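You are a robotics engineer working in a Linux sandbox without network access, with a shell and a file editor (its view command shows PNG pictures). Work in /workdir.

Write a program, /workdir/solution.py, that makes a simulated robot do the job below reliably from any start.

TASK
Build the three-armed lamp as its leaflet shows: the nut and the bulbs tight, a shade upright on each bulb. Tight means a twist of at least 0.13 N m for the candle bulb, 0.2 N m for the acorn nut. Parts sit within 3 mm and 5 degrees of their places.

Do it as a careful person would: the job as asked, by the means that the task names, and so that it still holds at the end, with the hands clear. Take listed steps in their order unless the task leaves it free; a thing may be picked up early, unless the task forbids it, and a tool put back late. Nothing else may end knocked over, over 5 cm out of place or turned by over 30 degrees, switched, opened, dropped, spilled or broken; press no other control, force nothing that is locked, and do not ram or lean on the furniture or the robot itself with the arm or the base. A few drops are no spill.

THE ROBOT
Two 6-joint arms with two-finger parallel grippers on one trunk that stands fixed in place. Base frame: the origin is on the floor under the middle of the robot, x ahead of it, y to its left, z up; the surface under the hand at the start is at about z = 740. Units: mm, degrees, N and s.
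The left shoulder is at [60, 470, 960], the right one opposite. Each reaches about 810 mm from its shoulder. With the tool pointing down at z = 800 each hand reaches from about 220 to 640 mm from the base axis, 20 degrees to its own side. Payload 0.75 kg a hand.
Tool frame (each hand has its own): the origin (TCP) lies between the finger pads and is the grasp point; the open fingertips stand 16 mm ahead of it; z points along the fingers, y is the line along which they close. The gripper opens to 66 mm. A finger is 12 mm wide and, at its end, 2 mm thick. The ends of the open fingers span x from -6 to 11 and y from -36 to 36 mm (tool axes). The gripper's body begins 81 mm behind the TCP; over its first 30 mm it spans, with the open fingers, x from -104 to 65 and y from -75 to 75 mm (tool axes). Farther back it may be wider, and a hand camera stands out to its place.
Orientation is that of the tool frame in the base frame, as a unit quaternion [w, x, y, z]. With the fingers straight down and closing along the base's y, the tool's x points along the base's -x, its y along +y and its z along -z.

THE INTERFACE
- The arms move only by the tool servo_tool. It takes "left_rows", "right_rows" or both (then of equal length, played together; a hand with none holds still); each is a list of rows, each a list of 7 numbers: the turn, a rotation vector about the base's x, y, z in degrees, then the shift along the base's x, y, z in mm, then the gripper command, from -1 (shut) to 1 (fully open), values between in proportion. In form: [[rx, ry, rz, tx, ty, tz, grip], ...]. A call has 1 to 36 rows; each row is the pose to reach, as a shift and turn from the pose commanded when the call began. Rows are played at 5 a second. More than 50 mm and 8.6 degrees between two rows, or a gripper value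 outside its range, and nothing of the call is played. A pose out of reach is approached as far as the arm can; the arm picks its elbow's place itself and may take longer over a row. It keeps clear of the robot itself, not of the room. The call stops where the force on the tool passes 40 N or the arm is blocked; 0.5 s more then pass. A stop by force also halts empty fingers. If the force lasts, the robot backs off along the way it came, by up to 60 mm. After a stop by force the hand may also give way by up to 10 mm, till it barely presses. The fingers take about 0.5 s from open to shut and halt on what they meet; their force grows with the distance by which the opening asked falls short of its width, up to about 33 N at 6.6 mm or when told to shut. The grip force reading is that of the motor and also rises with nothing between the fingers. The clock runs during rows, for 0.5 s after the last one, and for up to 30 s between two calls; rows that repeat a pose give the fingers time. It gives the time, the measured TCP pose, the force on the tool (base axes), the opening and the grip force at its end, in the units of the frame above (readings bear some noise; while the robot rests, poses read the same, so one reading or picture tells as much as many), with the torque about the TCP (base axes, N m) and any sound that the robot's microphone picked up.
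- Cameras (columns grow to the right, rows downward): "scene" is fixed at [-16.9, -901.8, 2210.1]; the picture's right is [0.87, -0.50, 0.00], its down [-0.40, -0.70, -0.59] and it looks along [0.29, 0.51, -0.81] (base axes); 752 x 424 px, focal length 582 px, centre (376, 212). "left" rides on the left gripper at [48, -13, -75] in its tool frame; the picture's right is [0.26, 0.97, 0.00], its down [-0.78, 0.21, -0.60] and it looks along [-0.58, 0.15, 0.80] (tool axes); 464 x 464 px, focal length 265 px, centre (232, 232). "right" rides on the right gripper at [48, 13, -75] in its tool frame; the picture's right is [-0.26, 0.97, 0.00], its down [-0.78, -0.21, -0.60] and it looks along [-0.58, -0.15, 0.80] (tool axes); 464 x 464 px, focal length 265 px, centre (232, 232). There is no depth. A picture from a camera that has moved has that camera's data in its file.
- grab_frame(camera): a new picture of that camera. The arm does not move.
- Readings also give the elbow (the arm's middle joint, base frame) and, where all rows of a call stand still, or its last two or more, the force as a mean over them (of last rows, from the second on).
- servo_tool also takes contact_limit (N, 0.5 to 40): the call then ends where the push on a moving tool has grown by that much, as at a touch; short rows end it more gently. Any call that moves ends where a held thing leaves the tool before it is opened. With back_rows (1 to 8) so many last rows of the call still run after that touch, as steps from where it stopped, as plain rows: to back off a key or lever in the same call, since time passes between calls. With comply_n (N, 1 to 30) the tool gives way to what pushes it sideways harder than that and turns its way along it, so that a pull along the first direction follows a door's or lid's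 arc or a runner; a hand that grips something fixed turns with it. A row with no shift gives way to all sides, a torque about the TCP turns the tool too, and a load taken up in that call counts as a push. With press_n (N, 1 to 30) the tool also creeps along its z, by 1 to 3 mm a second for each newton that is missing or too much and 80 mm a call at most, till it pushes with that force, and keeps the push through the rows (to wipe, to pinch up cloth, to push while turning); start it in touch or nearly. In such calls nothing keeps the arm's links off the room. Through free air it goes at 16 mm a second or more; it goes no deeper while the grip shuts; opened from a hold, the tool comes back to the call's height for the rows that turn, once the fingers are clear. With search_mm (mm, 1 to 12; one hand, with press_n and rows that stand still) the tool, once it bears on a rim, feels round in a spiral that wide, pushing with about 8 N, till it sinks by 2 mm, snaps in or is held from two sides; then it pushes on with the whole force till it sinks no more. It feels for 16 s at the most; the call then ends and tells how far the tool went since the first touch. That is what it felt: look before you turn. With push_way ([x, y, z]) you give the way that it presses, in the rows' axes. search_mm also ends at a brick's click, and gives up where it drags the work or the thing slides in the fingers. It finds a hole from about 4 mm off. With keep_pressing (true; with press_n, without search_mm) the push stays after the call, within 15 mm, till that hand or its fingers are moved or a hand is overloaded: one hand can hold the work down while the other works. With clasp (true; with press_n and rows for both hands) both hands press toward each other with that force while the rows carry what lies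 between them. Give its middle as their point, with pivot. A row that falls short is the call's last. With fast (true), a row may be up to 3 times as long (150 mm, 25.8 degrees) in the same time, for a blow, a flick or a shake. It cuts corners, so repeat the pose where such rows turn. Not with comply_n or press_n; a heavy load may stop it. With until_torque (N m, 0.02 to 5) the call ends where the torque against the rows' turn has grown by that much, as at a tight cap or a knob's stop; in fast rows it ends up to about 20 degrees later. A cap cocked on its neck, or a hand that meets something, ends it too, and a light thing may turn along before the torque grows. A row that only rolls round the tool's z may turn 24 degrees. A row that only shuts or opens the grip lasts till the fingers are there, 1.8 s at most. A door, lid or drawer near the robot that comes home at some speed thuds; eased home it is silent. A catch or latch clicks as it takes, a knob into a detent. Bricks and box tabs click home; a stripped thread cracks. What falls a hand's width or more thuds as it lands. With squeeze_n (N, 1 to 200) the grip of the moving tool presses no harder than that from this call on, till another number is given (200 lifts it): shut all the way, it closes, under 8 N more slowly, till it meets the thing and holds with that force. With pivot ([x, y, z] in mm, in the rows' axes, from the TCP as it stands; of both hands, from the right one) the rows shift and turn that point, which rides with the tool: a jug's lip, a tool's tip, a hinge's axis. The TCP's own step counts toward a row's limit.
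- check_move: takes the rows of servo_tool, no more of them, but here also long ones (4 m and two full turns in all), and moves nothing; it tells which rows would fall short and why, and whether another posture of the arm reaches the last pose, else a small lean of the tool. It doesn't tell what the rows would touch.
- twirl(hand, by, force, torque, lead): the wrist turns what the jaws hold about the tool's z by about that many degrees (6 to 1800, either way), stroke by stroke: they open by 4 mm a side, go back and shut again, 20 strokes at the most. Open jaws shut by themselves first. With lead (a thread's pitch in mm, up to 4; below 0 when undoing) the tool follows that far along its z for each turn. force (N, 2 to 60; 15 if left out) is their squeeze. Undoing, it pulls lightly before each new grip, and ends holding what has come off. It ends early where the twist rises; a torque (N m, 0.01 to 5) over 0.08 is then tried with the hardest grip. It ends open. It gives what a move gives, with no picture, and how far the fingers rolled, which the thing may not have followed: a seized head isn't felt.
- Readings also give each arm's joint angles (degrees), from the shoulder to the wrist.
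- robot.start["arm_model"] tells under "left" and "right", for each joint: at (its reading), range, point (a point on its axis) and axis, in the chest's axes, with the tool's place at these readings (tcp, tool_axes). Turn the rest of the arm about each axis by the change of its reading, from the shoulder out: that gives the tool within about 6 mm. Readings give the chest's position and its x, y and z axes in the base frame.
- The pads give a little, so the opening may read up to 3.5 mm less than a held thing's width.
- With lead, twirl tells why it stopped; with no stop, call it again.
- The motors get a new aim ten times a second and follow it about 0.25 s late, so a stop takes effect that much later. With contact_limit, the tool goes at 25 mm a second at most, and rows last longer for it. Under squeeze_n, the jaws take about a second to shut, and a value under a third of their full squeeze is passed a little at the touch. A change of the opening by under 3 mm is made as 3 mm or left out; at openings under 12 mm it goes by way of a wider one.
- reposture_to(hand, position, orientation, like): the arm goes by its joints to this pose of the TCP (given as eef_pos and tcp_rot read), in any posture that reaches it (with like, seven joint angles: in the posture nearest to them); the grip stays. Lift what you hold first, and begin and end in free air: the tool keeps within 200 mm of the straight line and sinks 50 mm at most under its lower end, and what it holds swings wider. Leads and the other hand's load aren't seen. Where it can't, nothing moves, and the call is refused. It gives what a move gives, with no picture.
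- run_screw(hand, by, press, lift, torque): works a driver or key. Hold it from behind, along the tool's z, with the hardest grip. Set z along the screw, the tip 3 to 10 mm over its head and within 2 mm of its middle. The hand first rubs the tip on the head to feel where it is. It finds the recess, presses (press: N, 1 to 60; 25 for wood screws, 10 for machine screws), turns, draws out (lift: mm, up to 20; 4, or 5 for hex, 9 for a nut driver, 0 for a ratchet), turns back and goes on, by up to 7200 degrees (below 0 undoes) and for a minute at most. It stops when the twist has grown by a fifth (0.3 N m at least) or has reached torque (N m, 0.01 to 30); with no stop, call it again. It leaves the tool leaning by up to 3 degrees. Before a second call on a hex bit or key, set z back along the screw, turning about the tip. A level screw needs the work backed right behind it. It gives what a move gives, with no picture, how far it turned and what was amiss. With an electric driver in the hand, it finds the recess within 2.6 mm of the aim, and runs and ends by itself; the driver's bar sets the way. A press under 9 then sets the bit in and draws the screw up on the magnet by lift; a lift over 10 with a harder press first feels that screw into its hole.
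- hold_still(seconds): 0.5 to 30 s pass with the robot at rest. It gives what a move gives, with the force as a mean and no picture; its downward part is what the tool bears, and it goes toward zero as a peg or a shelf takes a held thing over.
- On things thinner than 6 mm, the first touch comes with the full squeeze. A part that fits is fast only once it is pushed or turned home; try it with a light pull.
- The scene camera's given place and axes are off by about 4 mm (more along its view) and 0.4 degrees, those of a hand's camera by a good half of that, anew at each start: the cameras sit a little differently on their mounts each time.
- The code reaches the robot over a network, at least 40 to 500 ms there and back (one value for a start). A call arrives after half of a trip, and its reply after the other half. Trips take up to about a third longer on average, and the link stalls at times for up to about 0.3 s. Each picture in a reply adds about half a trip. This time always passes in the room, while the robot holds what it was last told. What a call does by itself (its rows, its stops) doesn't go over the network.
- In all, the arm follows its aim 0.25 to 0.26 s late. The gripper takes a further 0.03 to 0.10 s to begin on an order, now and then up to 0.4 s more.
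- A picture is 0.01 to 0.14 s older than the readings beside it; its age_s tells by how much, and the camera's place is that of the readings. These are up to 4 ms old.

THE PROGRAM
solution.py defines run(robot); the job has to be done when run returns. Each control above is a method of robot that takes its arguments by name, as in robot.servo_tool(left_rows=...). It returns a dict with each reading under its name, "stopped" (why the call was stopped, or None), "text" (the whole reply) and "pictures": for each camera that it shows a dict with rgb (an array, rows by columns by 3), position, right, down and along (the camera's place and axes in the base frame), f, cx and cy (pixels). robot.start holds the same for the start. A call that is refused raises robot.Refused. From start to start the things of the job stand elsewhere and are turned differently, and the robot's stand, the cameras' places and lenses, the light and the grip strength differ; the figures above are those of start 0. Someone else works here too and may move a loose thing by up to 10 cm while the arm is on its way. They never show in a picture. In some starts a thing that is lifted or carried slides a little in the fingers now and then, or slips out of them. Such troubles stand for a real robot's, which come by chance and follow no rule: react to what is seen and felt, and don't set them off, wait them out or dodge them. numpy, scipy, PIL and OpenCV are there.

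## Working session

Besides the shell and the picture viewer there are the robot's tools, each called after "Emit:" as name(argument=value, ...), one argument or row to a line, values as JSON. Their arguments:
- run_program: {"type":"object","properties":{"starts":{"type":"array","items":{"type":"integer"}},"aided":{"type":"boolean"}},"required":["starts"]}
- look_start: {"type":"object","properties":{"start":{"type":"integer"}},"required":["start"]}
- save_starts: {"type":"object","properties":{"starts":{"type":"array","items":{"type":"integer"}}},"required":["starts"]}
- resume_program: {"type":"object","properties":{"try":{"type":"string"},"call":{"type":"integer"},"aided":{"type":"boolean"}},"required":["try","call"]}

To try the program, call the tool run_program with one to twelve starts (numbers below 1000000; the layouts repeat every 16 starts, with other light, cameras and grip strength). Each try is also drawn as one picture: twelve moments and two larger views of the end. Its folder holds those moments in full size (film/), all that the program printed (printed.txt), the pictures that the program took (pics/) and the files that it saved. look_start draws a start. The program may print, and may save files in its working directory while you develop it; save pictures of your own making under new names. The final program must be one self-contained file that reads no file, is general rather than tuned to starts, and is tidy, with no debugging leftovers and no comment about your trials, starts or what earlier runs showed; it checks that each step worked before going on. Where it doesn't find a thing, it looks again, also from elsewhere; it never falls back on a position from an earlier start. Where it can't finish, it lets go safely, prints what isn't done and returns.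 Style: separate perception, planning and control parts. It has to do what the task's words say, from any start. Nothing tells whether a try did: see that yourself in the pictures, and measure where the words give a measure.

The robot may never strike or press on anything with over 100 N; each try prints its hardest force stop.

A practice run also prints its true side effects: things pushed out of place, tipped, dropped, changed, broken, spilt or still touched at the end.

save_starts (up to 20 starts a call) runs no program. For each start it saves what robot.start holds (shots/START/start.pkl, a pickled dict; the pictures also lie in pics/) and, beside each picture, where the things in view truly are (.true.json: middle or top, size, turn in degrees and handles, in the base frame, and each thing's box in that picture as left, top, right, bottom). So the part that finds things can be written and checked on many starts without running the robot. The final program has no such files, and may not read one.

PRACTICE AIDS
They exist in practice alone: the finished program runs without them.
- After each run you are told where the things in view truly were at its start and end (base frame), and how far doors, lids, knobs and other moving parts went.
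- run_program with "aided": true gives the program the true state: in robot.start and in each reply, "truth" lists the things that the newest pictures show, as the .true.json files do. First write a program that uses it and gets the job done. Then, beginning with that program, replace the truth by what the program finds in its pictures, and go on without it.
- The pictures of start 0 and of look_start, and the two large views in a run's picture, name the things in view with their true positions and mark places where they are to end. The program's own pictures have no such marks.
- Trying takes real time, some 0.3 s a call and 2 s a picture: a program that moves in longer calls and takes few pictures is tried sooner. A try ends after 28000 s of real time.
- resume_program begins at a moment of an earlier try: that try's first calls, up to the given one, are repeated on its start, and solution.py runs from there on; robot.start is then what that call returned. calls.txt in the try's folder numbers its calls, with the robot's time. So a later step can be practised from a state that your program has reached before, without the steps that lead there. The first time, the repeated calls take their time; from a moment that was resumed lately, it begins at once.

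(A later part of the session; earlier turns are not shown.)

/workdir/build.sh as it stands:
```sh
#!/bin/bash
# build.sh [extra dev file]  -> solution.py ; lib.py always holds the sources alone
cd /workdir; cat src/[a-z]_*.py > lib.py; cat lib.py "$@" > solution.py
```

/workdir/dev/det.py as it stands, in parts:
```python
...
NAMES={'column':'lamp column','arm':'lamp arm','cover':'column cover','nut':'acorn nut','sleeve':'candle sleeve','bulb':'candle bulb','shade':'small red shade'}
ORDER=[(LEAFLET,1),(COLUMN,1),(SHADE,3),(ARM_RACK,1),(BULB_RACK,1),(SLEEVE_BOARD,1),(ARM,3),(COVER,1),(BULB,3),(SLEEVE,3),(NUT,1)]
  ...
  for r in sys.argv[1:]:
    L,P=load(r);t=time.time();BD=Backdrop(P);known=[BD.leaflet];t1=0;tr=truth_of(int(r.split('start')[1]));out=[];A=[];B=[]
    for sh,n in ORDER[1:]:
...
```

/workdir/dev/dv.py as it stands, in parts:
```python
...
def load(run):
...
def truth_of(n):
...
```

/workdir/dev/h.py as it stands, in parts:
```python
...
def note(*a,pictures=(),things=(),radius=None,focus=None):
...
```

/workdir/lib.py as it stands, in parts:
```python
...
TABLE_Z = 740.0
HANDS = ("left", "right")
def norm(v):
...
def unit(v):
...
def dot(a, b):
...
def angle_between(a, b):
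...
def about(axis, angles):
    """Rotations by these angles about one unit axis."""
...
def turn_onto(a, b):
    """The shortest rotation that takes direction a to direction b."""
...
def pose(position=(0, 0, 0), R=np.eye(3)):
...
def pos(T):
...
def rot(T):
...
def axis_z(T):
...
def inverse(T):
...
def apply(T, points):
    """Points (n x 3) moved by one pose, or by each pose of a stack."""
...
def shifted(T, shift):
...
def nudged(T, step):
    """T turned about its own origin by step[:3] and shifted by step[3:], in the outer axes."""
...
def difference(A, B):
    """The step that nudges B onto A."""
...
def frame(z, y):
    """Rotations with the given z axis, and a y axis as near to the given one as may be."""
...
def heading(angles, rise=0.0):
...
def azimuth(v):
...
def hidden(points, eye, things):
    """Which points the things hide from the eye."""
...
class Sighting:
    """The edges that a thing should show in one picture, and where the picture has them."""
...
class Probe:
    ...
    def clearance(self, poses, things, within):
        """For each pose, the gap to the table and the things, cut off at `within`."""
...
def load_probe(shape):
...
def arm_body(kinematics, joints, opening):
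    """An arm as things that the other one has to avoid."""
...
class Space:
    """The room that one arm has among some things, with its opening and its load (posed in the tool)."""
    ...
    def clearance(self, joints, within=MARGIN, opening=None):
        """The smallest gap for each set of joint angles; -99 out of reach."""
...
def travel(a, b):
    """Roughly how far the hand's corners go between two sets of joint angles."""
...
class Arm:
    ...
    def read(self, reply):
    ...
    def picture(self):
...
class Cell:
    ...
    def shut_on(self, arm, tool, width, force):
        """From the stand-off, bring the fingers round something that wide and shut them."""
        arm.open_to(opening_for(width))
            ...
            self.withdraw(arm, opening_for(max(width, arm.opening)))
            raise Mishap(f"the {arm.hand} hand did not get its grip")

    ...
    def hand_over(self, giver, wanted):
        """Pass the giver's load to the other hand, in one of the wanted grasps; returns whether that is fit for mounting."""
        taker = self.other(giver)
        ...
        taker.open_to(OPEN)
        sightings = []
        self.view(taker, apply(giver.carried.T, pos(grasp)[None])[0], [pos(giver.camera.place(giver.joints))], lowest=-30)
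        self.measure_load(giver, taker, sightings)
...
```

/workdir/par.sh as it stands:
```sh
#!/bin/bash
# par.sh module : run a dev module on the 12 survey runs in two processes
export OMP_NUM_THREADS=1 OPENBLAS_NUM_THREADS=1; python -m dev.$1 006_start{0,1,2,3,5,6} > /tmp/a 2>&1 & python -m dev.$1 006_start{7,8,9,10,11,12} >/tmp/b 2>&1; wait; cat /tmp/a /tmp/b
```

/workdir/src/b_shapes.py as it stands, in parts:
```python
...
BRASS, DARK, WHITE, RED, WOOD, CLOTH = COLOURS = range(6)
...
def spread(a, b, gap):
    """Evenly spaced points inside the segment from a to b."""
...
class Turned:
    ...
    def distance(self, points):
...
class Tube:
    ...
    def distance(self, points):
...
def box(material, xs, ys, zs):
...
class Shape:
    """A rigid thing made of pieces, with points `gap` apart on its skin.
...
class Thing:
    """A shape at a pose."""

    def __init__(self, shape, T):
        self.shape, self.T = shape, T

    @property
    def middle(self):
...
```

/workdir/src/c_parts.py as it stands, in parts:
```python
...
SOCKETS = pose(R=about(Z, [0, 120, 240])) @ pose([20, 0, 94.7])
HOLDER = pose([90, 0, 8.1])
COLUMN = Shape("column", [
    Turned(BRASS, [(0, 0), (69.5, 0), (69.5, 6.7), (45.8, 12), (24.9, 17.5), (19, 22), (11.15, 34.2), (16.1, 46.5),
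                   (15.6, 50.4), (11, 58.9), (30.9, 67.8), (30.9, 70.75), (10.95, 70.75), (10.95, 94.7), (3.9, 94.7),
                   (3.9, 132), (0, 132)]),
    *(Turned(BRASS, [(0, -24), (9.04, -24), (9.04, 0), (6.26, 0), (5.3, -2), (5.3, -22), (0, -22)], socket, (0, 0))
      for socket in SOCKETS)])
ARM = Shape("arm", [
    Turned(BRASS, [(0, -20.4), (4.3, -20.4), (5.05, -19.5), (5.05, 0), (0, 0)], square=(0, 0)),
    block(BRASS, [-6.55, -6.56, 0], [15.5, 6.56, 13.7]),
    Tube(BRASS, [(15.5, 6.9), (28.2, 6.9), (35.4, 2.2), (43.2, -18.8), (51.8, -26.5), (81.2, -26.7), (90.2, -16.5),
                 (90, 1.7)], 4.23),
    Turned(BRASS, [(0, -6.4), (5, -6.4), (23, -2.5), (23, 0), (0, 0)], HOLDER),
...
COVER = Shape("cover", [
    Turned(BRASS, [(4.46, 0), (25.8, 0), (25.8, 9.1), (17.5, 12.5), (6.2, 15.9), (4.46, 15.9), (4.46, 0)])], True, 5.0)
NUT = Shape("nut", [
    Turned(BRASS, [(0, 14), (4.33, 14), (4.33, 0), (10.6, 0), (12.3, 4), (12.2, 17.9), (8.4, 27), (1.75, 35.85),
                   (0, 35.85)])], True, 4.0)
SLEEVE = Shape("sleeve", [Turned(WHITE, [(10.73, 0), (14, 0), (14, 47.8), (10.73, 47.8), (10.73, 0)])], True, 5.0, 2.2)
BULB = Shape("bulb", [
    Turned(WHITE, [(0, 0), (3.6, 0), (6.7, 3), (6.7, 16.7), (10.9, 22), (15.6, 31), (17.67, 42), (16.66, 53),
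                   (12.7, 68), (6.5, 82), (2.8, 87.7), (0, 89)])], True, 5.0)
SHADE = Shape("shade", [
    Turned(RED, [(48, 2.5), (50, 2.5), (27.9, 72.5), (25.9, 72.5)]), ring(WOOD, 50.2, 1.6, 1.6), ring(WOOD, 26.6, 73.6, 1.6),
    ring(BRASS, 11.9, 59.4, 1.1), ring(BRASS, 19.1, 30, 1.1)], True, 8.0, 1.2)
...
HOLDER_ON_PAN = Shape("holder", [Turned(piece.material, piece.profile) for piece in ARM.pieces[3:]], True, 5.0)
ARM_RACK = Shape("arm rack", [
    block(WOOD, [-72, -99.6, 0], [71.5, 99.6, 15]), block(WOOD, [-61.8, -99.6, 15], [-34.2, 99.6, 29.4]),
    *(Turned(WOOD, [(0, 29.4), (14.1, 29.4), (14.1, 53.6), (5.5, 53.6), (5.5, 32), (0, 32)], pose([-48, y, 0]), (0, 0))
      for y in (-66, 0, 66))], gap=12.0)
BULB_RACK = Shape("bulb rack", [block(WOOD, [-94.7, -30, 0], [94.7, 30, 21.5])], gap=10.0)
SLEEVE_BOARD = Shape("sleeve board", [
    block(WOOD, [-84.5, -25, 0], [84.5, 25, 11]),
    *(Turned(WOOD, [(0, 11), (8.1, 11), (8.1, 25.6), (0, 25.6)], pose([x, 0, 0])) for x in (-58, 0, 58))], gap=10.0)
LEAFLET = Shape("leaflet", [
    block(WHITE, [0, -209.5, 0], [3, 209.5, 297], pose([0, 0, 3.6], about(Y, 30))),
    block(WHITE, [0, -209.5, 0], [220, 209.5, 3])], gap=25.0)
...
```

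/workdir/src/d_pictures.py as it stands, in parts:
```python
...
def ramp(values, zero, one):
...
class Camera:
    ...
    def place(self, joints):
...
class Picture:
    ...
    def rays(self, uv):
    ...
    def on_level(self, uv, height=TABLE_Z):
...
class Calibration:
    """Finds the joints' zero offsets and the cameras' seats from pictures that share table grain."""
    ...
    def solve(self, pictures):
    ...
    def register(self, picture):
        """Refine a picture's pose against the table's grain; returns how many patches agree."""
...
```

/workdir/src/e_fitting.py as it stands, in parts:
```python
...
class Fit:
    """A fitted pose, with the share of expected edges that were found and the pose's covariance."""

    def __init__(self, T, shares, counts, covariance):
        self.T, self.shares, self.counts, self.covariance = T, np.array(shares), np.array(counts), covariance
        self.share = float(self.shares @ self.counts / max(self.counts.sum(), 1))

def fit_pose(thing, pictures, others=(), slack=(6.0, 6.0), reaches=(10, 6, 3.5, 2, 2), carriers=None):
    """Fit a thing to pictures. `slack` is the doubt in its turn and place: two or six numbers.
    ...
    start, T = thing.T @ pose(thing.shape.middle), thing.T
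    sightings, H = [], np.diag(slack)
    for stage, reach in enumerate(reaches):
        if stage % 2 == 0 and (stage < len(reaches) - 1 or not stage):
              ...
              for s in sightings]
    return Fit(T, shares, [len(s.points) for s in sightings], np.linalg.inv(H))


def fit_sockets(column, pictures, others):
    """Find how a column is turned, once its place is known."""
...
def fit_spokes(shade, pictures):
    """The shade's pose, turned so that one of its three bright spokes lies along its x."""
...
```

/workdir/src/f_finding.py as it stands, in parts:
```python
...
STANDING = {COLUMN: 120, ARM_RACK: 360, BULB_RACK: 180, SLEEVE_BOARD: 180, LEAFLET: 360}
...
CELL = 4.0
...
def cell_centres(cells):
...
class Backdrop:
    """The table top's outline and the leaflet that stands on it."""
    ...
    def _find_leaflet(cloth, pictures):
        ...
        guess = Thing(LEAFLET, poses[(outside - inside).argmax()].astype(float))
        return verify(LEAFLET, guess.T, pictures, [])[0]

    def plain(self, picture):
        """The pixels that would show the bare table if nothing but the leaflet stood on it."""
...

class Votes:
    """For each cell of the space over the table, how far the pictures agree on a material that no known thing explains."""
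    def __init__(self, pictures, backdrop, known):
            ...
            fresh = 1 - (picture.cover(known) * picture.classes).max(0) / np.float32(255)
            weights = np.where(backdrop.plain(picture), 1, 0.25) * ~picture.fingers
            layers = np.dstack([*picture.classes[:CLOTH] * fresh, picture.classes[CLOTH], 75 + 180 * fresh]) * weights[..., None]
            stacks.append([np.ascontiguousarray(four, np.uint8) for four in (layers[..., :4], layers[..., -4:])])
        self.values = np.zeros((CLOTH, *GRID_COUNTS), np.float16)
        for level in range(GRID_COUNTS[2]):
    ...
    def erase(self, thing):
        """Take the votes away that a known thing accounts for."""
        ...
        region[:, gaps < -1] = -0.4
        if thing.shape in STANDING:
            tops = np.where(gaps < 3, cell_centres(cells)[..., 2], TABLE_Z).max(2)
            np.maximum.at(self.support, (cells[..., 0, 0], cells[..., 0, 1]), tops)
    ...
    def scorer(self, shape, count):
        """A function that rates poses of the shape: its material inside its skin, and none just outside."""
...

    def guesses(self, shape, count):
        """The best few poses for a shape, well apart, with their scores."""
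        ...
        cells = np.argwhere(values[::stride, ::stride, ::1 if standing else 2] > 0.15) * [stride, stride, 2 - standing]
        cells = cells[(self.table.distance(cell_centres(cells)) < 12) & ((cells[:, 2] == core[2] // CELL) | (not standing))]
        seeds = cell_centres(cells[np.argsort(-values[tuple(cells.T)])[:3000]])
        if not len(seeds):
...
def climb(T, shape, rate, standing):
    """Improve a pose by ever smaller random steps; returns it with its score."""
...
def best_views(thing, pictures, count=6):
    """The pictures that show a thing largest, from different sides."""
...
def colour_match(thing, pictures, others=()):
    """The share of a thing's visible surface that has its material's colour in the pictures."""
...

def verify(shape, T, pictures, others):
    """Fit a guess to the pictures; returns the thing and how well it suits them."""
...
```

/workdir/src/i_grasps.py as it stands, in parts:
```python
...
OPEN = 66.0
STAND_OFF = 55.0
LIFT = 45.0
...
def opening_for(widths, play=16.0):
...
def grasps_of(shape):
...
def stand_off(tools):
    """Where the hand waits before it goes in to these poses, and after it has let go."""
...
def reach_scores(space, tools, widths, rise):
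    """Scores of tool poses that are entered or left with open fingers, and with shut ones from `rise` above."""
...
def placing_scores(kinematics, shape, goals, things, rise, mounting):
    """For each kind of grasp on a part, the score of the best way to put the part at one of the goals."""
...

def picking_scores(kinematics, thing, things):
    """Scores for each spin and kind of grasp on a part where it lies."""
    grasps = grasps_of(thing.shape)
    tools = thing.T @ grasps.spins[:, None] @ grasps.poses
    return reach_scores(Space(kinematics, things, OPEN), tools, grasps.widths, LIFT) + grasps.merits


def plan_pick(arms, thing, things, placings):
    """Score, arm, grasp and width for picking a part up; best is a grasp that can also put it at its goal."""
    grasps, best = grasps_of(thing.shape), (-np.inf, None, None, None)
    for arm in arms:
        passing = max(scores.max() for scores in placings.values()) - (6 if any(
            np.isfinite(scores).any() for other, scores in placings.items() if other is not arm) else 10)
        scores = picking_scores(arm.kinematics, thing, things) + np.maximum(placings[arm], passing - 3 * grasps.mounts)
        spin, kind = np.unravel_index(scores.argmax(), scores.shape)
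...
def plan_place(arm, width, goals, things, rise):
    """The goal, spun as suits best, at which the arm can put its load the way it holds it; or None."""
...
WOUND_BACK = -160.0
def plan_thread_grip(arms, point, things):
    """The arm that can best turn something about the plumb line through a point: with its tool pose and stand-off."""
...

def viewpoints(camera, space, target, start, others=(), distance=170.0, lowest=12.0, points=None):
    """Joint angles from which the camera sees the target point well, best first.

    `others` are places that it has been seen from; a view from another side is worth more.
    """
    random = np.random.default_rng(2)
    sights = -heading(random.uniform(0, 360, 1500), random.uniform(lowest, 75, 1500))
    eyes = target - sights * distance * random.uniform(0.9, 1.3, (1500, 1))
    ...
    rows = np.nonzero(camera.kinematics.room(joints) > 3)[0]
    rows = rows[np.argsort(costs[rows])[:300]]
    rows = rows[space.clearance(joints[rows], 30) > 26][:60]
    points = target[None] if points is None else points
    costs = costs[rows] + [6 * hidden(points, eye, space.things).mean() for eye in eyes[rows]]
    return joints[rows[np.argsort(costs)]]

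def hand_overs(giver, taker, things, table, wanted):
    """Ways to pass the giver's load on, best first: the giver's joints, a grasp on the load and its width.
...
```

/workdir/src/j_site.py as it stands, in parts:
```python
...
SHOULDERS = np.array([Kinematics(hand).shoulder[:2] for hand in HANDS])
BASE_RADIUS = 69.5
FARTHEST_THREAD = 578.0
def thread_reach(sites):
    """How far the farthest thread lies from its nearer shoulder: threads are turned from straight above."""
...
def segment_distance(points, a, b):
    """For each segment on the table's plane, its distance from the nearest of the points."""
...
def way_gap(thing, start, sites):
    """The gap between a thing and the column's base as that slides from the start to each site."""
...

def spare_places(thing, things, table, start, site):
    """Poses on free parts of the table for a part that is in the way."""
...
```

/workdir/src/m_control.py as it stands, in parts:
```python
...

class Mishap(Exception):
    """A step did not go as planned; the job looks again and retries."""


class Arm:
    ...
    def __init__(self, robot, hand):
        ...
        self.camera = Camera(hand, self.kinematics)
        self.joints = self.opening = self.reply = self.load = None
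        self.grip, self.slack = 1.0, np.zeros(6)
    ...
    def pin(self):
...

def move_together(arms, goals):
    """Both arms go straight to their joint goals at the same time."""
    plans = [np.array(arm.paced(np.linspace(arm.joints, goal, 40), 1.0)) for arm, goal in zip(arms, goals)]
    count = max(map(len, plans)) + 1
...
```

```bash
cd /workdir && python - <<'EOF'
def sub(path,a,b,count=1):
    s=open(path).read();assert a in s,(path,a[:60]);open(path,'w').write(s.replace(a,b,count))
sub('src/e_fitting.py','''def fit_sockets(''','''def best_fit(shape, starts, pictures, others, slack, carriers=None):
    """Fit a shape from each of several poses, and finish the fit that suits the pictures best."""
    rough = [fit_pose(Thing(shape, T), pictures[:4], others, slack, (9, 6, 3), carriers) for T in starts]
    T = max(rough, key=lambda fit: fit.share).T
    return fit_pose(Thing(shape, T), pictures, others, slack, (4, 3, 2, 2), carriers)


def fit_sockets(''')
sub('src/e_fitting.py','''    """A fitted pose, with the share of expected edges that were found and the pose's covariance."""

    def __init__(self, T, shares, counts, covariance):
        self.T, self.shares, self.counts, self.covariance = T, np.array(shares), np.array(counts), covariance
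''','''    """A fitted pose, with the number of edge points expected in each picture and the share that was found."""

    def __init__(self, T, shares, counts):
        self.T, self.shares, self.counts = T, np.array(shares), np.array(counts)
''')
sub('src/e_fitting.py',"[len(s.points) for s in sightings], np.linalg.inv(H))","[len(s.points) for s in sightings])")
sub('src/e_fitting.py',"    sightings, H = [], np.diag(slack)\n","    sightings = []\n")
sub('src/b_shapes.py','''    """A shape at a pose."""

    def __init__(self, shape, T):
        self.shape, self.T = shape, T
''','''    """A shape at a pose; `quality` tells how well that suited the pictures."""

    def __init__(self, shape, T, quality=1.0):
        self.shape, self.T, self.quality = shape, T, quality
''')
p='src/f_finding.py'
s=open(p).read()
i=s.index('    def plain(self');j=s.index('class Votes')
s=s[:i]+'''    def weights(self, picture):
        """How much each pixel counts: fully before the table, little before the room, not before the leaflet."""
        uv = np.moveaxis(np.mgrid[1.5:picture.size[1]:4, 1.5:picture.size[0]:4][::-1], 0, -1)
        ground = picture.on_level(uv)
        weights = np.where(self.table.distance(ground) < -4, 1, 0.25) * (picture.rays(uv)[..., 2] < -0.1)
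        back = inverse(self.leaflet.T)
        eye, ground = apply(back, pos(picture.T)[None])[0], apply(back, ground)
        weights *= (ground[..., 0] < -4) | (np.abs(ground[..., 1]) > 216)
        facing = heading(180, 30)
        share = dot(eye, facing) / (dot(eye - ground, facing) + 1e-9)
        hit = eye + (ground - eye) * share[..., None]
        weights *= (share < 0) | (share > 1) | (np.abs(hit[..., 1]) > 216) | (hit[..., 2] > 270)
        return cv2.resize(weights.astype(np.float32), tuple(picture.size), interpolation=cv2.INTER_NEAREST) * ~picture.fingers


'''+s[j:]
s=s.replace('''            weights = np.where(backdrop.plain(picture), 1, 0.25) * ~picture.fingers
            layers = np.dstack([*picture.classes[:CLOTH] * fresh, picture.classes[CLOTH], 75 + 180 * fresh]) * weights[..., None]
''','''            layers = np.dstack([*picture.classes[:CLOTH] * fresh, picture.classes[CLOTH], 75 + 180 * fresh])
            layers *= backdrop.weights(picture)[..., None]
''')
s=s.replace("return verify(LEAFLET, guess.T, pictures, [])[0]","return verify(guess, pictures, [])")
s=s.replace("        if thing.shape in STANDING:\n            tops","        if thing.shape is not LEAFLET:\n            tops")
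s=s.replace('''        cells = cells[(self.table.distance(cell_centres(cells)) < 12) & ((cells[:, 2] == core[2] // CELL) | (not standing))]
''','''        cells = cells[self._borne(cells, 100 if shape is HOLDER_ON_PAN else shape.radius) & ((cells[:, 2] == core[2] // CELL) | (not standing))]
''')
s=s.replace('''    def guesses(self''','''    def _borne(self, cells, height):
        """Which cells lie over the table, no higher than that over what could bear a thing."""
        centres = cell_centres(cells)
        return (self.table.distance(centres) < 12) & (centres[:, 2] - self.support[cells[:, 0], cells[:, 1]] < height)

    def leftovers(self, count):
        """Places where the pictures show something that no known thing explains."""
        values = ndimage.uniform_filter(np.maximum(self.values[:WOOD].max(0), 0).astype(np.float32), 3)
        cells = np.argwhere(values > 0.2)
        cells = cells[self._borne(cells, 40)]
        places, found = cell_centres(cells[np.argsort(-values[tuple(cells.T)])]), []
        while len(places) and len(found) < count:
            found.append(places[0])
            places = places[norm(places - places[0]) > 80]
        return found

    def guesses(self''')
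i=s.index('def verify(')
s=s[:i]+'''def rated(shape, fit, pictures, others):
    """The thing at a fitted pose, with its quality from edges and colours."""
    thing = Thing(shape, fit.T)
    thing.quality = fit.share * np.sqrt(colour_match(thing, pictures, others)) * ramp(fit.counts.sum(), 10, 50)
    return thing


def verify(guess, pictures, others):
    """Fit a guess to the pictures that show it best; returns the thing as they have it."""
    shape, views, starts = guess.shape, best_views(guess, pictures), [guess.T]
    if shape is NUT:
        axes = np.vstack([heading(np.arange(0, 360, 45)), Z])
        starts += list(pose(guess.middle, frame(axes, np.cross(axes, [0.1, 0.2, 1]))) @ pose(-shape.middle))
    fit = best_fit(shape, starts, views, others, (0.3, 0.3, 8, 8, 8, 0.6) if shape in STANDING else (12, 6))
    if shape is COLUMN:
        fit = fit_sockets(Thing(shape, fit.T), views, others)
    thing = rated(shape, fit, views, others)
    if shape is SHADE:
        thing.T = fit_spokes(thing, views)
    return thing


def overlap(a, b):
    """The share of a's surface that lies in or on b."""
    return float((b.distance(apply(a.T, a.shape.points), 5) < 1).mean())


def is_sure(thing):
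    return thing.quality > (0.45 if thing.shape is SHADE or thing.shape in STANDING else 0.6)


def find(shape, count, votes, pictures, known):
    """Up to `count` things of a shape, other than the known ones."""
    if shape is ARM:
        rate, guesses = votes.scorer(ARM, 250), []
        for T, score in votes.guesses(HOLDER_ON_PAN, 6 + 5 * count):
            poses = T @ pose(R=about(Z, np.arange(0, 360, 8))) @ inverse(HOLDER)
            guesses.append(climb(poses[rate(poses).argmax()], ARM, rate, False))
    else:
        guesses = votes.guesses(shape, 4 + 5 * count)
    found = []
    for T, score in sorted(guesses, key=lambda pair: -pair[1]):
        sure = [thing for thing in found if is_sure(thing)]
        if score > 0.05 and len(sure) < count and all(overlap(Thing(shape, T), thing) < 0.2 for thing in sure):
            thing = verify(Thing(shape, T), pictures, known + sure)
            if all(overlap(thing, other) < 0.3 for other in known + sure):
                found.append(thing)
    things = []
    for thing in sorted(found, key=lambda thing: -thing.quality):
        if thing.quality > 0.33 and len(things) < count and all(overlap(thing, other) < 0.3 for other in things):
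            things.append(thing)
            votes.erase(thing)
    return things


STOCK = [{COLUMN: 1, SHADE: 3, ARM_RACK: 1, BULB_RACK: 1, SLEEVE_BOARD: 1}, {ARM: 3}, {COVER: 1, BULB: 3}, {SLEEVE: 3, NUT: 1}]


def lacking(group, things):
    """How many of each shape in a group of the stock are not among the things."""
    counts = {shape: count - sum(thing.shape is shape for thing in things) for shape, count in group.items()}
    return {shape: count for shape, count in counts.items() if count > 0}


def take_stock(pictures, backdrop, known):
    """The known things and those of the rest that the pictures show, found from large to small."""
    known = list(known)
    for group in STOCK:
        if lacking(group, known):
            votes = Votes(pictures, backdrop, known)
            for shape, count in lacking(group, known).items():
                known += find(shape, count, votes, pictures, known)
    return known
'''
open(p,'w').write(s)
s=open('dev/det.py').read()
i=s.index("    L,P=load(r);t=")
s=s[:i]+'''    L,P=load(r);t=time.time();BD=Backdrop(P);known=take_stock(P,BD,[BD.leaflet]);tr=truth_of(int(r.split('start')[1]));out=[]
    for sh,n in ORDER[1:]:
        f=[k for k in known if k.shape is sh];s=sh.name[:3]+':'
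        for th in f:
            c=[x['centre'] for x in tr if x['name']==NAMES.get(sh.name,sh.name)];d=min([norm(np.array(x)-th.middle) for x in c],default=-1)
            s+=f' {th.quality:.2f}'+(f'/{d:.0f}!' if d>15 else '')
        out.append(s+(' MISSING' if len(f)<n else ''))
    print(r[9:],f'{time.time()-t:.0f}s',' '.join(out),'left',np.round(Votes(P,BD,known).leftovers(3)).tolist(),flush=True)
    pickle.dump([(k.shape.name,k.T) for k in known],open(f'runs/{r}/things.pkl','wb'))
'''
open('dev/det.py','w').write(s)
EOF
./build.sh; time ./par.sh det
```

```text
0 18s col: 0.87 sha: 0.65 0.63 0.63 arm: 0.75 bul: 0.91 sle: 0.90 arm: 0.78 0.73 0.70 cov: 0.92 bul: 0.86 0.85 0.82 sle: 0.82 0.82 0.79 nut: 0.73 left [[292.0, 212.0, 778.0], [488.0, -336.0, 778.0], [268.0, 128.0, 778.0]]
1 18s col: 0.81 sha: 0.65 0.62 0.60 arm: 0.69 bul: 0.89 sle: 0.90 arm: 0.73 0.62 MISSING cov: 0.89 bul: 0.76 0.75 0.75 sle: 0.64 0.60 0.53 nut: 0.73 left [[720.0, 468.0, 750.0], [788.0, 424.0, 770.0], [364.0, -336.0, 778.0]]
2 18s col: 0.83 sha: 0.63 0.62 0.59 arm: 0.59 bul: 0.82 sle: 0.90 arm: 0.78 0.70 MISSING cov: 0.88 bul: 0.84 0.81 0.76 sle: 0.89 0.85 0.81 nut: 0.76 left [[512.0, 440.0, 750.0], [476.0, 360.0, 778.0], [356.0, -228.0, 774.0]]
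3 15s col: 0.85 sha: 0.67 0.64 0.62 arm: 0.81 bul: 0.93 sle: 0.89 arm: 0.74 0.64 0.61 cov: 0.85 bul: 0.85 0.77 0.73 sle: 0.84 0.76 0.75 nut: 0.73 left [[288.0, -168.0, 742.0], [304.0, -284.0, 778.0], [428.0, -616.0, 766.0]]
5 14s col: 0.80 sha: 0.56 0.56 0.54 arm: 0.67 bul: 0.92 sle: 0.84 arm: 0.78 0.77 0.75 cov: 0.84 bul: 0.75 0.71 0.69 sle: 0.81 0.80 0.72 nut: 0.77 left [[564.0, -276.0, 778.0], [272.0, -144.0, 770.0], [612.0, 20.0, 778.0]]
6 16s col: 0.89 sha: 0.65 0.64 0.61 arm: 0.75 bul: 0.93 sle: 0.91 arm: 0.79 0.76 0.73 cov: 0.92 bul: 0.88 0.86 0.81 sle: 0.92 0.89 0.78 nut: 0.76 left [[300.0, -52.0, 778.0], [460.0, 204.0, 778.0], [672.0, -528.0, 750.0]]
7 18s col: 0.80 sha: 0.52 0.51 0.51 arm: 0.79 bul: 0.90 sle: 0.66 arm: 0.67 0.66 0.63 cov: 0.81 bul: 0.84 0.81 0.79 sle: 0.85 0.84 0.82 nut: 0.64 left [[312.0, -192.0, 778.0], [352.0, -52.0, 778.0], [716.0, -604.0, 774.0]]
8 17s col: 0.79 sha: 0.59 0.58 0.56 arm: 0.57 bul: 0.81 sle: 0.90 arm: 0.72 0.69 0.61 cov: 0.85 bul: 0.83 0.81 0.74 sle: 0.85 0.81 0.78 nut: 0.66 left [[232.0, 132.0, 778.0], [308.0, -84.0, 778.0], [492.0, -652.0, 766.0]]
9 15s col: 0.82 sha: 0.59 0.57 0.57 arm: 0.68 bul: 0.79 sle: 0.90 arm: 0.70 0.67 0.65 cov: 0.89 bul: 0.78 0.76 0.69 sle: 0.81 0.76 0.72 nut: 0.74 left [[228.0, 128.0, 778.0], [228.0, -112.0, 778.0], [484.0, -648.0, 766.0]]
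10 15s col: 0.81 sha: 0.53 0.51 0.51 arm: 0.79 bul: 0.89 sle: 0.86 arm: 0.61 0.60 0.50 cov: 0.85 bul: 0.78 0.76 0.75 sle: 0.91 0.79 0.75 nut: 0.66 left [[316.0, -96.0, 774.0], [672.0, -524.0, 742.0], [264.0, 108.0, 778.0]]
11 15s col: 0.80 sha: 0.58 0.57 0.56 arm: 0.70 bul: 0.80 sle: 0.84 arm: 0.71 0.64 0.63 cov: 0.90 bul: 0.83 0.78 0.77 sle: 0.87 0.84 0.80 nut: 0.78 left [[316.0, -52.0, 766.0], [312.0, -264.0, 778.0], [280.0, -136.0, 766.0]]
12 16s col: 0.76 sha: 0.52 0.51 0.50 arm: 0.57 bul: 0.81 sle: 0.89 arm: 0.76 0.73 0.69 cov: 0.87 bul: 0.83 0.80 0.77 sle: 0.76 0.75 0.71 nut: 0.68 left [[216.0, -172.0, 778.0], [308.0, 68.0, 778.0], [652.0, -660.0, 778.0]]
real	1m51.635s
user	3m29.346s
sys	0m6.812s
```

```bash
cd /workdir && git init -q . 2>/dev/null; printf 'runs\nshots\nv\npics\nstart0\n*.pkl\n*.npy\n__pycache__\n' > .gitignore; git add -A >/dev/null; git -c user.name=a -c user.email=a@b commit -qm "before job" ; python - <<'EOF'
def sub(path,a,b,count=1):
    s=open(path).read();assert a in s,(path,a[:60]);open(path,'w').write(s.replace(a,b,count))
sub('src/b_shapes.py','''    """A shape at a pose; `quality` tells how well that suited the pictures."""

    def __init__(self, shape, T, quality=1.0):
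        self.shape, self.T, self.quality = shape, T, quality
''','''    """A shape at a pose. `quality` tells how well that suited the pictures; `riders` are mounted on it."""

    def __init__(self, shape, T):
        self.shape, self.T, self.quality, self.riders = shape, T, 1.0, []

    def move_to(self, T):
        for rider in self.riders:
            rider.move_to(T @ inverse(self.T) @ rider.T)
        self.T = T

    @property
    def family(self):
        """The thing and all that it carries."""
        return [self] + [thing for rider in self.riders for thing in rider.family]
''')
s=open('src/m_control.py').read()
s=s[:s.index('\n\ndef move_together')]
s=s.replace('''class Mishap(Exception):
    """A step did not go as planned; the job looks again and retries."""
''','''class Mishap(Exception):
    """A step did not go as planned; the job looks again and retries."""
''')
s=s.replace("self.joints = self.opening = self.reply = self.load = None","self.joints = self.opening = self.reply = None\n        self.load = self.source = None  # what the hand holds, posed in the tool, and as it lay before")
open('src/m_control.py','w').write(s)

sub('src/i_grasps.py','''def picking_scores(kinematics, thing, things):
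    """Scores for each spin and kind of grasp on a part where it lies."""
    grasps = grasps_of(thing.shape)
    tools = thing.T @ grasps.spins[:, None] @ grasps.poses
    return reach_scores(Space(kinematics, things, OPEN), tools, grasps.widths, LIFT) + grasps.merits


def plan_pick(arms, thing, things, placings):
    """Score, arm, grasp and width for picking a part up; best is a grasp that can also put it at its goal."""
    grasps, best = grasps_of(thing.shape), (-np.inf, None, None, None)
''','''def picking_scores(kinematics, thing, things, tried):
    """Scores for each spin and kind of grasp on a part where it lies; tool poses tried before count less."""
    grasps = grasps_of(thing.shape)
    tools = thing.T @ grasps.spins[:, None] @ grasps.poses
    scores = reach_scores(Space(kinematics, things, OPEN), tools, grasps.widths, LIFT) + grasps.merits
    for tool in tried:
        steps = difference(tools, tool)
        scores -= 3 * ramp(norm(steps[..., :3]) + norm(steps[..., 3:]), 50, 10)
    lifted = shifted(thing.T, np.outer([10, 20, 30, LIFT], Z))
    return scores - 8 * ramp(load_probe(thing.shape).clearance(lifted, things, 2).min(), 0, -3)


def plan_pick(arms, thing, things, placings, tried):
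    """Score, arm, grasp and width for picking a part up; best is a grasp that can also put it at its goal."""
    grasps, best = grasps_of(thing.shape), (-np.inf, None, None, None)
''')
sub('src/i_grasps.py',"picking_scores(arm.kinematics, thing, things) + np.maximum","picking_scores(arm.kinematics, thing, things, tried) + np.maximum")
sub('src/i_grasps.py','''def viewpoints(camera, space, target, start, others=(), distance=170.0, lowest=12.0, points=None):
    """Joint angles from which the camera sees the target point well, best first.

    `others` are places that it has been seen from; a view from another side is worth more.
    """
    random = np.random.default_rng(2)
''','''def viewpoints(camera, space, start, points, screens, others, distance, lowest):
    """Joint angles from which the camera sees some points well past the screens, best first.

    `others` are places that they have been seen from; a view from another side is worth more.
    """
    random, target = np.random.default_rng(2), points.mean(0)
''')
sub('src/i_grasps.py','''    rows = rows[np.argsort(costs[rows])[:300]]
    rows = rows[space.clearance(joints[rows], 30) > 26][:60]
    points = target[None] if points is None else points
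    costs = costs[rows] + [6 * hidden(points, eye, space.things).mean() for eye in eyes[rows]]
''','''    rows = rows[np.argsort(costs[rows])[:500]]
    rows = rows[space.clearance(joints[rows], 30) > 26][:70]
    costs = costs[rows] + [9 * hidden(points, eye, screens).mean() for eye in eyes[rows]]
''')
s=open('src/j_site.py').read()
i=s.index('def spare_places')
s=s[:i]+'''def in_the_way(thing, start, site):
    """Whether a loose part would be hit by the sliding column, or be left under the lamp's arms."""
    slides = norm(pos(site) - pos(start)) > 0
    return slides and way_gap(thing, start, site) < 16 or arms_gap(thing, site) < 18


def spare_places(thing, things, table, start, site):
    """Poses for a part, lying as it does now, on free table away from the column's way to its site."""
    spots = np.stack(np.meshgrid(np.arange(260, 660, 20), np.arange(-640, 641, 20), TABLE_Z + 12), -1).reshape(-1, 3)
    size = norm(apply(thing.T, thing.shape.points)[:, :2] - thing.middle[:2]).max()
    way = spread(pos(start), pos(site), 10)
    gaps = [-table.distance(spots) - 25, segment_distance(way, spots, spots) - BASE_RADIUS - 12, norm((spots - pos(site))[:, :2]) - 160]
    gaps += [segment_distance(apply(other.T, other.shape.points), spots, spots) for other in things]
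    gaps = np.minimum.reduce(gaps) - size
    reach = norm(spots[:, None, :2] - SHOULDERS).min(1)
    costs = norm(spots - thing.middle) / 250 - np.minimum(gaps, 55) / 10 + 3 * ramp(reach, 500, 620) + 3 * ramp(reach, 330, 240)
    spots = spots[[k for k in np.argsort(costs + 99 * (gaps < 15))[:12] if gaps[k] >= 15]]
    height = thing.middle[2] - apply(thing.T, thing.shape.points)[:, 2].min() + TABLE_Z
    turns = about(Z, np.array([0] if angle_between(axis_z(thing.T), Z) < 10 and thing.shape.round else [0, -60, 60]))
    middles = pose(spots[:, None] * [1, 1, 0] + Z * height, turns @ rot(thing.T))
    return (middles @ pose(-thing.shape.middle)).reshape(-1, 4, 4)
'''
open('src/j_site.py','w').write(s)
EOF
cat > src/k_leaflet.py <<'EOF'


# ======================================================================================
# Planning: the leaflet's steps
# ======================================================================================

class Thread:
    """A part that is screwed down by `length`, gripped from above at `height`, until it bears `twist` (N m)."""

    def __init__(self, length, pitch, height, width, twist):
        self.length, self.pitch, self.height, self.width, self.twist = length, pitch, height, width, twist


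class Step:
    """Parts of one shape go to seats posed in their anchors: `depth` down from first touch, pressed with `force`."""

    def __init__(self, shape, anchor, seats, depth, force, thread=None):
        self.shape, self.anchor, self.seats = shape, anchor, np.reshape(seats, (-1, 4, 4))
        self.depth, self.force, self.thread = depth, force, thread

    def free_seats(self, column):
        """Pairs of anchor and seat that still want a part."""
        return [(anchor, seat) for anchor in column.family if anchor.shape is self.anchor for seat in self.seats
                if not any(rider.shape is self.shape and norm(pos(rider.T) - pos(anchor.T @ seat)) < 20 for rider in anchor.riders)]


STEPS = [Step(ARM, COLUMN, SOCKETS, 20.4, 10),
         Step(COVER, COLUMN, pose(Z * 108.4), 23.6, 8),
         Step(NUT, COLUMN, pose(Z * 133), 0.0, 4, Thread(8.0, 1.25, 17.5, 24.5, 0.2)),
         Step(SLEEVE, ARM, HOLDER, 48.0, 6),
         Step(BULB, ARM, HOLDER @ pose(Z * 42), 6.0, 4, Thread(7.5, 2.6, 49.0, 35.3, 0.13)),
         Step(SHADE, BULB, pose(Z * 13.5), 75.5, 0)]

SLEEVE_FLIP = pose(Z * 47.8, about(X, 180))


def misfit(shape, T, seat):
    """How far a part is from its seat: turned, sideways and higher."""
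    step = difference(T, seat)
    turned = angle_between(axis_z(T), axis_z(seat)) if shape.round else norm(step[:3])
    return np.array([turned, norm(step[3:5]), step[5]])
EOF
cat > src/p_cell.py <<'EOF'


# ======================================================================================
# Control: two arms among the things on the table
# ======================================================================================

PARKED = np.array([20, -25, 125, 0, 70, 0.0])
UNSEEN = Thing(Shape("unseen", [box(DARK, (150, 900), (-750, 750), (TABLE_Z, TABLE_Z + 120))], gap=400.0), pose())


class Cell:
    """The two arms, and what is known of the things on the table."""

    def __init__(self, robot):
        self.arms = [Arm(robot, hand) for hand in HANDS]
        self.calibration = Calibration({arm.hand: arm.camera for arm in self.arms})
        self.backdrop, self.things = None, []
        self.wary = True  # something may be on the table that is not among the things
        self.spots = []  # places where something may have changed
        self.tried = []  # tool poses at which a grip was tried

    @property
    def table(self):
        return self.backdrop.table if self.backdrop else None

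    def other(self, arm):
        return self.arms[arm is self.arms[0]]

    def besides(self, *things):
        return [thing for thing in self.things if thing not in things]

    def space(self, arm, extra=()):
        things = self.things + self.other(arm).body + [UNSEEN] * self.wary + list(extra)
        return Space(arm.kinematics, things, arm.opening, arm.load, self.table)

    def go(self, arm, goal, *further):
        """Move an arm to joint angles round everything; the other arm makes room for these and the further ones."""
        other, goals = self.other(arm), np.array([goal, *further])
        if np.isnan(goal).any():
            raise Mishap(f"the {arm.hand} arm cannot reach that far")
        against, alone = (Space(arm.kinematics, things, arm.opening, arm.load).clearance(goals) for things in (other.body, []))
        if (against < alone).any() and not other.load:
            self.park(other)
        path = self.space(arm).path(arm.joints, goal)
        if path is None and not other.load:
            self.park(other)
            path = self.space(arm).path(arm.joints, goal)
        if path is None:
            raise Mishap(f"no way was found for the {arm.hand} arm")
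        arm.follow(path, 0.6 if arm.load else 1.0)

    def park(self, arm):
        goal = np.append(PARKED[:5], np.clip(arm.joints[5], -90, 90))
        path = self.space(arm).path(arm.joints, goal) if travel(arm.joints, goal) > 40 else None
        if path:
            arm.follow(path)

    def view(self, arm, points, eyes=(), ahead=(), subject=None, distance=150.0, lowest=12.0):
        """Take an empty hand to where its camera sees the points, from another side than these eyes did.

        It keeps clear of the other arm, also at its joint angles `ahead`. Returns whether there is such a place.
        """
        other = self.other(arm)
        arm.open_to(OPEN)
        space = self.space(arm, [thing for joints in ahead for thing in arm_body(other.kinematics, joints, OPEN)])
        screens = self.besides(subject) + arm_body(other.kinematics, other.joints, other.opening)
        for goal in viewpoints(arm.camera, space, arm.joints, np.reshape(points, (-1, 3)), screens, eyes, distance, lowest)[:3]:
            path = self.space(arm).path(arm.joints, goal)
            if path:
                arm.follow(path)
                return True
        return False

    def snap(self, arm):
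        picture = arm.picture()
        if self.calibration.grain:
            self.calibration.register(picture)
        return picture

    def screens(self, *things):
        """What may hide these things: the other things and the hands."""
        return self.besides(*things) + [thing for arm in self.arms for thing in arm.body]

    def refit(self, thing, pictures, slack, reaches=(6, 4, 2, 2)):
        """Bring a thing's pose up to date from fresh pictures; returns whether they show it there."""
        fit = fit_pose(thing, pictures, self.screens(thing), slack, reaches)
        seen = rated(thing.shape, fit, pictures, self.screens(thing))
        note("refit", thing.shape.name, difference(fit.T, thing.T), fit.shares, fit.counts, "q", seen.quality, pictures=pictures, things=[seen])
        if seen.quality > 0.3:
            thing.move_to(fit.T)
        return seen.quality > 0.3

    def lose(self, thing):
        """Forget where a loose part is, and look for it before going on."""
        self.spots.append(thing.middle)
        self.things, self.wary = self.besides(thing), True
        return Mishap(f"the {thing.shape.name} is not where it should be")
EOF
cat > src/q_looking.py <<'EOF'


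# ======================================================================================
# Skills: looking over the table
# ======================================================================================

SURVEY = np.array([[35, 15, 83, 35, 81, 14], [42, 5, 99, 14, 68, 74], [38, 33, 63, -23, 49, 156],
                   [5, 42, 47, 31, 77, 157], [-19, 32, 58, 27, 81, 147], [-29, 32, 76, 67, 86, 45],
                   [40, -18, 120, -19, 90, -47], [8, -26, 138, -21, 69, -84]], float)


def survey(cell):
    """Pictures of the whole table from both hands; the first ones also calibrate the arms."""
    pictures = []
    for joints, arm in itertools.product(SURVEY, cell.arms):
        arm.open_to(OPEN)
        if Space(arm.kinematics, cell.things, OPEN).clearance(joints[None])[0] > 20:
            cell.go(arm, joints)
            pictures.append(cell.snap(arm))
    if cell.backdrop is None:
        cell.calibration.solve(pictures)
        cell.backdrop = Backdrop(pictures)
        cell.things = [cell.backdrop.leaflet]
        note("calibration", cell.calibration.values.round(1))
    return pictures


def look_at(cell, spot, count):
    """Pictures of a spot from several sides, by the nearer hand."""
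    arm = min(cell.arms, key=lambda arm: norm(arm.kinematics.shoulder - spot))
    if norm(pos(cell.other(arm).tool) - spot) < 330:
        cell.park(cell.other(arm))
    pictures = []
    for _ in range(count):
        if cell.view(arm, spot, [pos(picture.T) for picture in pictures], distance=230, lowest=35):
            pictures.append(cell.snap(arm))
    note("look at", spot, len(pictures))
    return pictures


def recheck(cell, pictures):
    """Update the things that the pictures show, and forget the loose parts that have gone."""
    mounted = [rider for thing in cell.things for rider in thing.family[1:]]
    for thing in cell.besides(*mounted):
        others, views = cell.besides(thing), best_views(thing, pictures)
        if thing.shape is LEAFLET or sum(len(Sighting(thing, view, others).points) > 25 for view in views) < 2:
            continue
        seen = verify(thing, pictures, others)
        note("recheck", thing.shape.name, thing.middle, seen.middle - thing.middle, "q", seen.quality)
        if seen.quality < 0.45 and thing.shape is COLUMN:
            others = cell.besides(*thing.family)
            seen = (find(COLUMN, 1, Votes(pictures, cell.backdrop, others), pictures, others) + [seen])[0]
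        if seen.quality > 0.45:
            turns = pose(R=about(Z, np.arange(0, 360, STANDING.get(thing.shape, 360))))
            thing.move_to(min(seen.T @ turns, key=lambda T: norm(difference(T, thing.T)[:3])))
        elif thing.shape not in STANDING:
            cell.lose(thing)


def search(cell, pictures):
    """Find the missing things in the pictures, looking closer at what is doubtful; returns whether all are there."""
    settled, visited = cell.things, []
    for _ in range(4):
        cell.things = take_stock(pictures, cell.backdrop, settled)
        note("stock", [(t.shape.name, t.middle.round().tolist(), round(float(t.quality), 2)) for t in cell.things if t not in settled])
        short = [k for k, group in enumerate(STOCK) if lacking(group, cell.things)]
        spots = [thing.middle for thing in cell.things if not is_sure(thing)]
        if short:
            spots = cell.spots + Votes(pictures, cell.backdrop, cell.things).leftovers(len(visited) + 2) + spots
        count = len(visited)
        for spot in spots:
            if len(visited) < count + 3 and all(norm(spot - other) > 60 for other in visited):
                visited.append(spot)
                pictures = pictures + look_at(cell, spot, 3)
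        if len(visited) == count:
            break
        later = [shape for group in STOCK[min(short, default=9) + 1:] for shape in group]
        settled = [thing for thing in cell.things if thing in settled or is_sure(thing) and thing.shape not in later]
    for thing in cell.things:
        thing.quality = 1.0
    return not any(lacking(group, cell.things) for group in STOCK)


def look_again(cell):
    """Bring the things up to date: first round the spots where something happened, then everywhere."""
    cell.wary = True
    spots, cell.spots = cell.spots, []
    pictures = []
    for k, spot in enumerate(spots):
        if all(norm(spot - other) > 60 for other in spots[:k]):
            pictures += look_at(cell, spot, 4)
    recheck(cell, pictures)
    if not pictures or not search(cell, pictures):
        pictures = survey(cell)
        recheck(cell, pictures)
        search(cell, pictures)
    cell.wary, cell.spots = False, []
EOF
cat > src/r_handling.py <<'EOF'


# ======================================================================================
# Skills: taking, passing on and putting down
# ======================================================================================

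SQUEEZE = {COLUMN: 200, ARM: 200, COVER: 25, NUT: 25, SLEEVE: 14, BULB: 14, SHADE: 10}
PIVOTS = [nudged(pose(), np.array(step, float)) for step in
          ([0, 14, 0, 0, 0, 0], [0, -14, 0, 0, 0, 0], [10, 0, 0, 0, 0, 0], [-10, 0, 0, 0, 0, 0], [0, 30, 0, 0, 0, 0],
           [0, -30, 0, 0, 0, 0], [0, 0, 0, 0, 0, 7], [0, 0, 0, 7, 0, 0], [0, 0, 0, -7, 0, 0])]


def withdraw(arm, opening):
    arm.open_to(opening)
    arm.load = None
    arm.glide(arm.tool @ pose(-Z * STAND_OFF))


def shut_on(arm, tool, width, force):
    """From the stand-off, bring the fingers round something that wide and shut them."""
    arm.open_to(opening_for(width))
    entry = tool @ pose(-Z * 24)
    arm.glide(entry)
    arm.settle(entry, tolerance=(2.0, 2.0, 3.0), tries=3)
    arm.glide(tool @ pose(-Z * 2), 0.25)
    miss = arm.settle(tool, tolerance=(1.5, 1.4, 1.2))
    note("   around", miss, difference(arm.tool, tool))
    if miss < 3:
        arm.shut(force)
    note("   shut", difference(arm.tool, tool), "width", width, arm.opening)
    if not max(width - 5.5, 2.5) < arm.opening < width + 3.5:
        withdraw(arm, opening_for(width))
        raise Mishap(f"the {arm.hand} hand did not get its grip")


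def take(arm, thing, T, grasp, width):
    """Shut the hand on a thing that is at T by the arm's own readings."""
    shut_on(arm, T @ grasp, width, SQUEEZE[thing.shape])
    in_hand = inverse(arm.tool) @ T
    arm.load, arm.source = Thing(thing.shape, shifted(in_hand, -Y * (in_hand @ grasp)[1, 3])), thing


def grip(cell, arm, thing, grasp, width):
    """Take hold of a thing where it stands, after a close look at it."""
    arm.open_to(OPEN)
    cell.go(arm, *arm.kinematics.solve(np.array([stand_off(thing.T @ grasp), thing.T @ grasp])))
    cell.spots = [thing.middle]
    picture = cell.snap(arm)
    if not cell.refit(thing, [picture], (2, 2, 3, 2, 2, 0.7)):
        raise Mishap(f"the {thing.shape.name} is not where it was")
    cell.tried.append(thing.T @ grasp)
    take(arm, thing, arm.tool @ inverse(picture.tool) @ thing.T, grasp, width)
    cell.things.remove(thing)


def let_go(cell, arm):
    """Open the hand and draw it back; returns what it held, among the things again."""
    thing = arm.source
    thing.move_to(arm.carried.T)
    cell.things.append(thing)
    cell.spots = [thing.middle]
    withdraw(arm, opening_for(arm.opening))
    return thing


def measure_load(cell, arm):
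    """Fit the pose of an arm's load in its hand to a picture from each hand; returns the pictures."""
    pictures = [cell.snap(arm), cell.snap(cell.other(arm))]
    carriers, shape = [pictures[0].tool] * 2, arm.load.shape
    screens = cell.things + arm_body(arm.kinematics, arm.joints, arm.opening)[:3]
    fit = fit_pose(arm.load, pictures, screens, (6, 4), carriers=carriers)
    if fit.share < 0.6:
        starts = [fit.T] + [pivot @ arm.load.T for pivot in PIVOTS]
        fit = best_fit(shape, starts, pictures, screens, (8, 5), carriers)
    note("   load", shape.name, difference(fit.T, arm.load.T), fit.shares, fit.counts, pictures=pictures, things=[Thing(shape, carriers[0] @ fit.T)])
    if fit.share < 0.3:
        raise Mishap(f"the {shape.name} does not sit in the hand as it should")
    arm.load.T = fit.T
    return pictures


def hand_over(cell, giver, wanted):
    """Pass the giver's load to the other hand, in one of the wanted grasps; returns whether that is fit for mounting."""
    taker, shape = cell.other(giver), giver.load.shape
    plan = next(hand_overs(giver, taker, cell.things, cell.table, wanted), None)
    if plan is None:
        raise Mishap(f"no way was found to pass the {shape.name} to the {taker.hand} hand")
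    joints, grasp, width, mounts = plan
    note("hand over", shape.name, "to", taker.hand, pos(giver.kinematics.tool(joints)), width, mounts)
    cell.go(giver, joints)
    points = apply(giver.carried.T, shape.points[:6])
    cell.view(taker, points, [pos(giver.camera.place(giver.joints))], distance=170, lowest=-30)
    measure_load(cell, giver)
    cell.go(taker, taker.kinematics.solve(giver.carried.T @ grasp @ pose(-Z * STAND_OFF)))
    own, seen = measure_load(cell, giver)
    take(taker, giver.source, taker.tool @ inverse(seen.tool) @ own.tool @ giver.load.T, grasp, width)
    withdraw(giver, opening_for(giver.opening, 24))
    cell.park(giver)
    return mounts


def fetch(cell, parts, goals, rise, mounting):
    """Pick the handiest of some like parts up so that an arm can put it at one of the goals.

    Returns that arm and goal; None if none of the parts can be taken.
    """
    shape, grasps = parts[0].shape, grasps_of(parts[0].shape)
    placings = {arm: placing_scores(arm.kinematics, shape, goals, cell.besides(*parts), rise, mounting) for arm in cell.arms}
    plans = [(*plan_pick(cell.arms, part, cell.besides(part), placings, cell.tried), part) for part in parts]
    score, arm, grasp, width, part = max(plans, key=lambda plan: plan[0])
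    if arm is None:
        return None
    note("fetch", shape.name, part.middle, arm.hand, "scores", np.array([p[0] for p in plans]), "width", width, "lean", angle_between(axis_z(part.T @ grasp), -Z), "tilt", angle_between(axis_z(grasp), -Z), np.array([p.max() for p in placings.values()]))
    grip(cell, arm, part, grasp, width)
    arm.glide(shifted(arm.tool, Z * LIFT))
    suited = grasps.mounts[grasps.widths == width].any() or not mounting
    for _ in range(3):
        goal = plan_place(arm, arm.opening, goals, cell.things, rise) if suited else None
        if goal is not None:
            return arm, goal
        wanted = placings[cell.other(arm)]
        if np.isinf(wanted).all():
            wanted = np.where(grasps.mounts & ~grasps.mounts.all(), -np.inf, 0)
        suited = hand_over(cell, arm, wanted + grasps.merits) or not mounting
        arm = cell.other(arm)
    raise Mishap(f"no way was found to put the {shape.name} in its place")


def put_down(cell, arm, goal):
    """Set the load gently on the table, and see where it has come to rest."""
    cell.go(arm, *arm.kinematics.solve(shifted(goal, np.outer([LIFT, 0], Z)) @ inverse(arm.load.T)))
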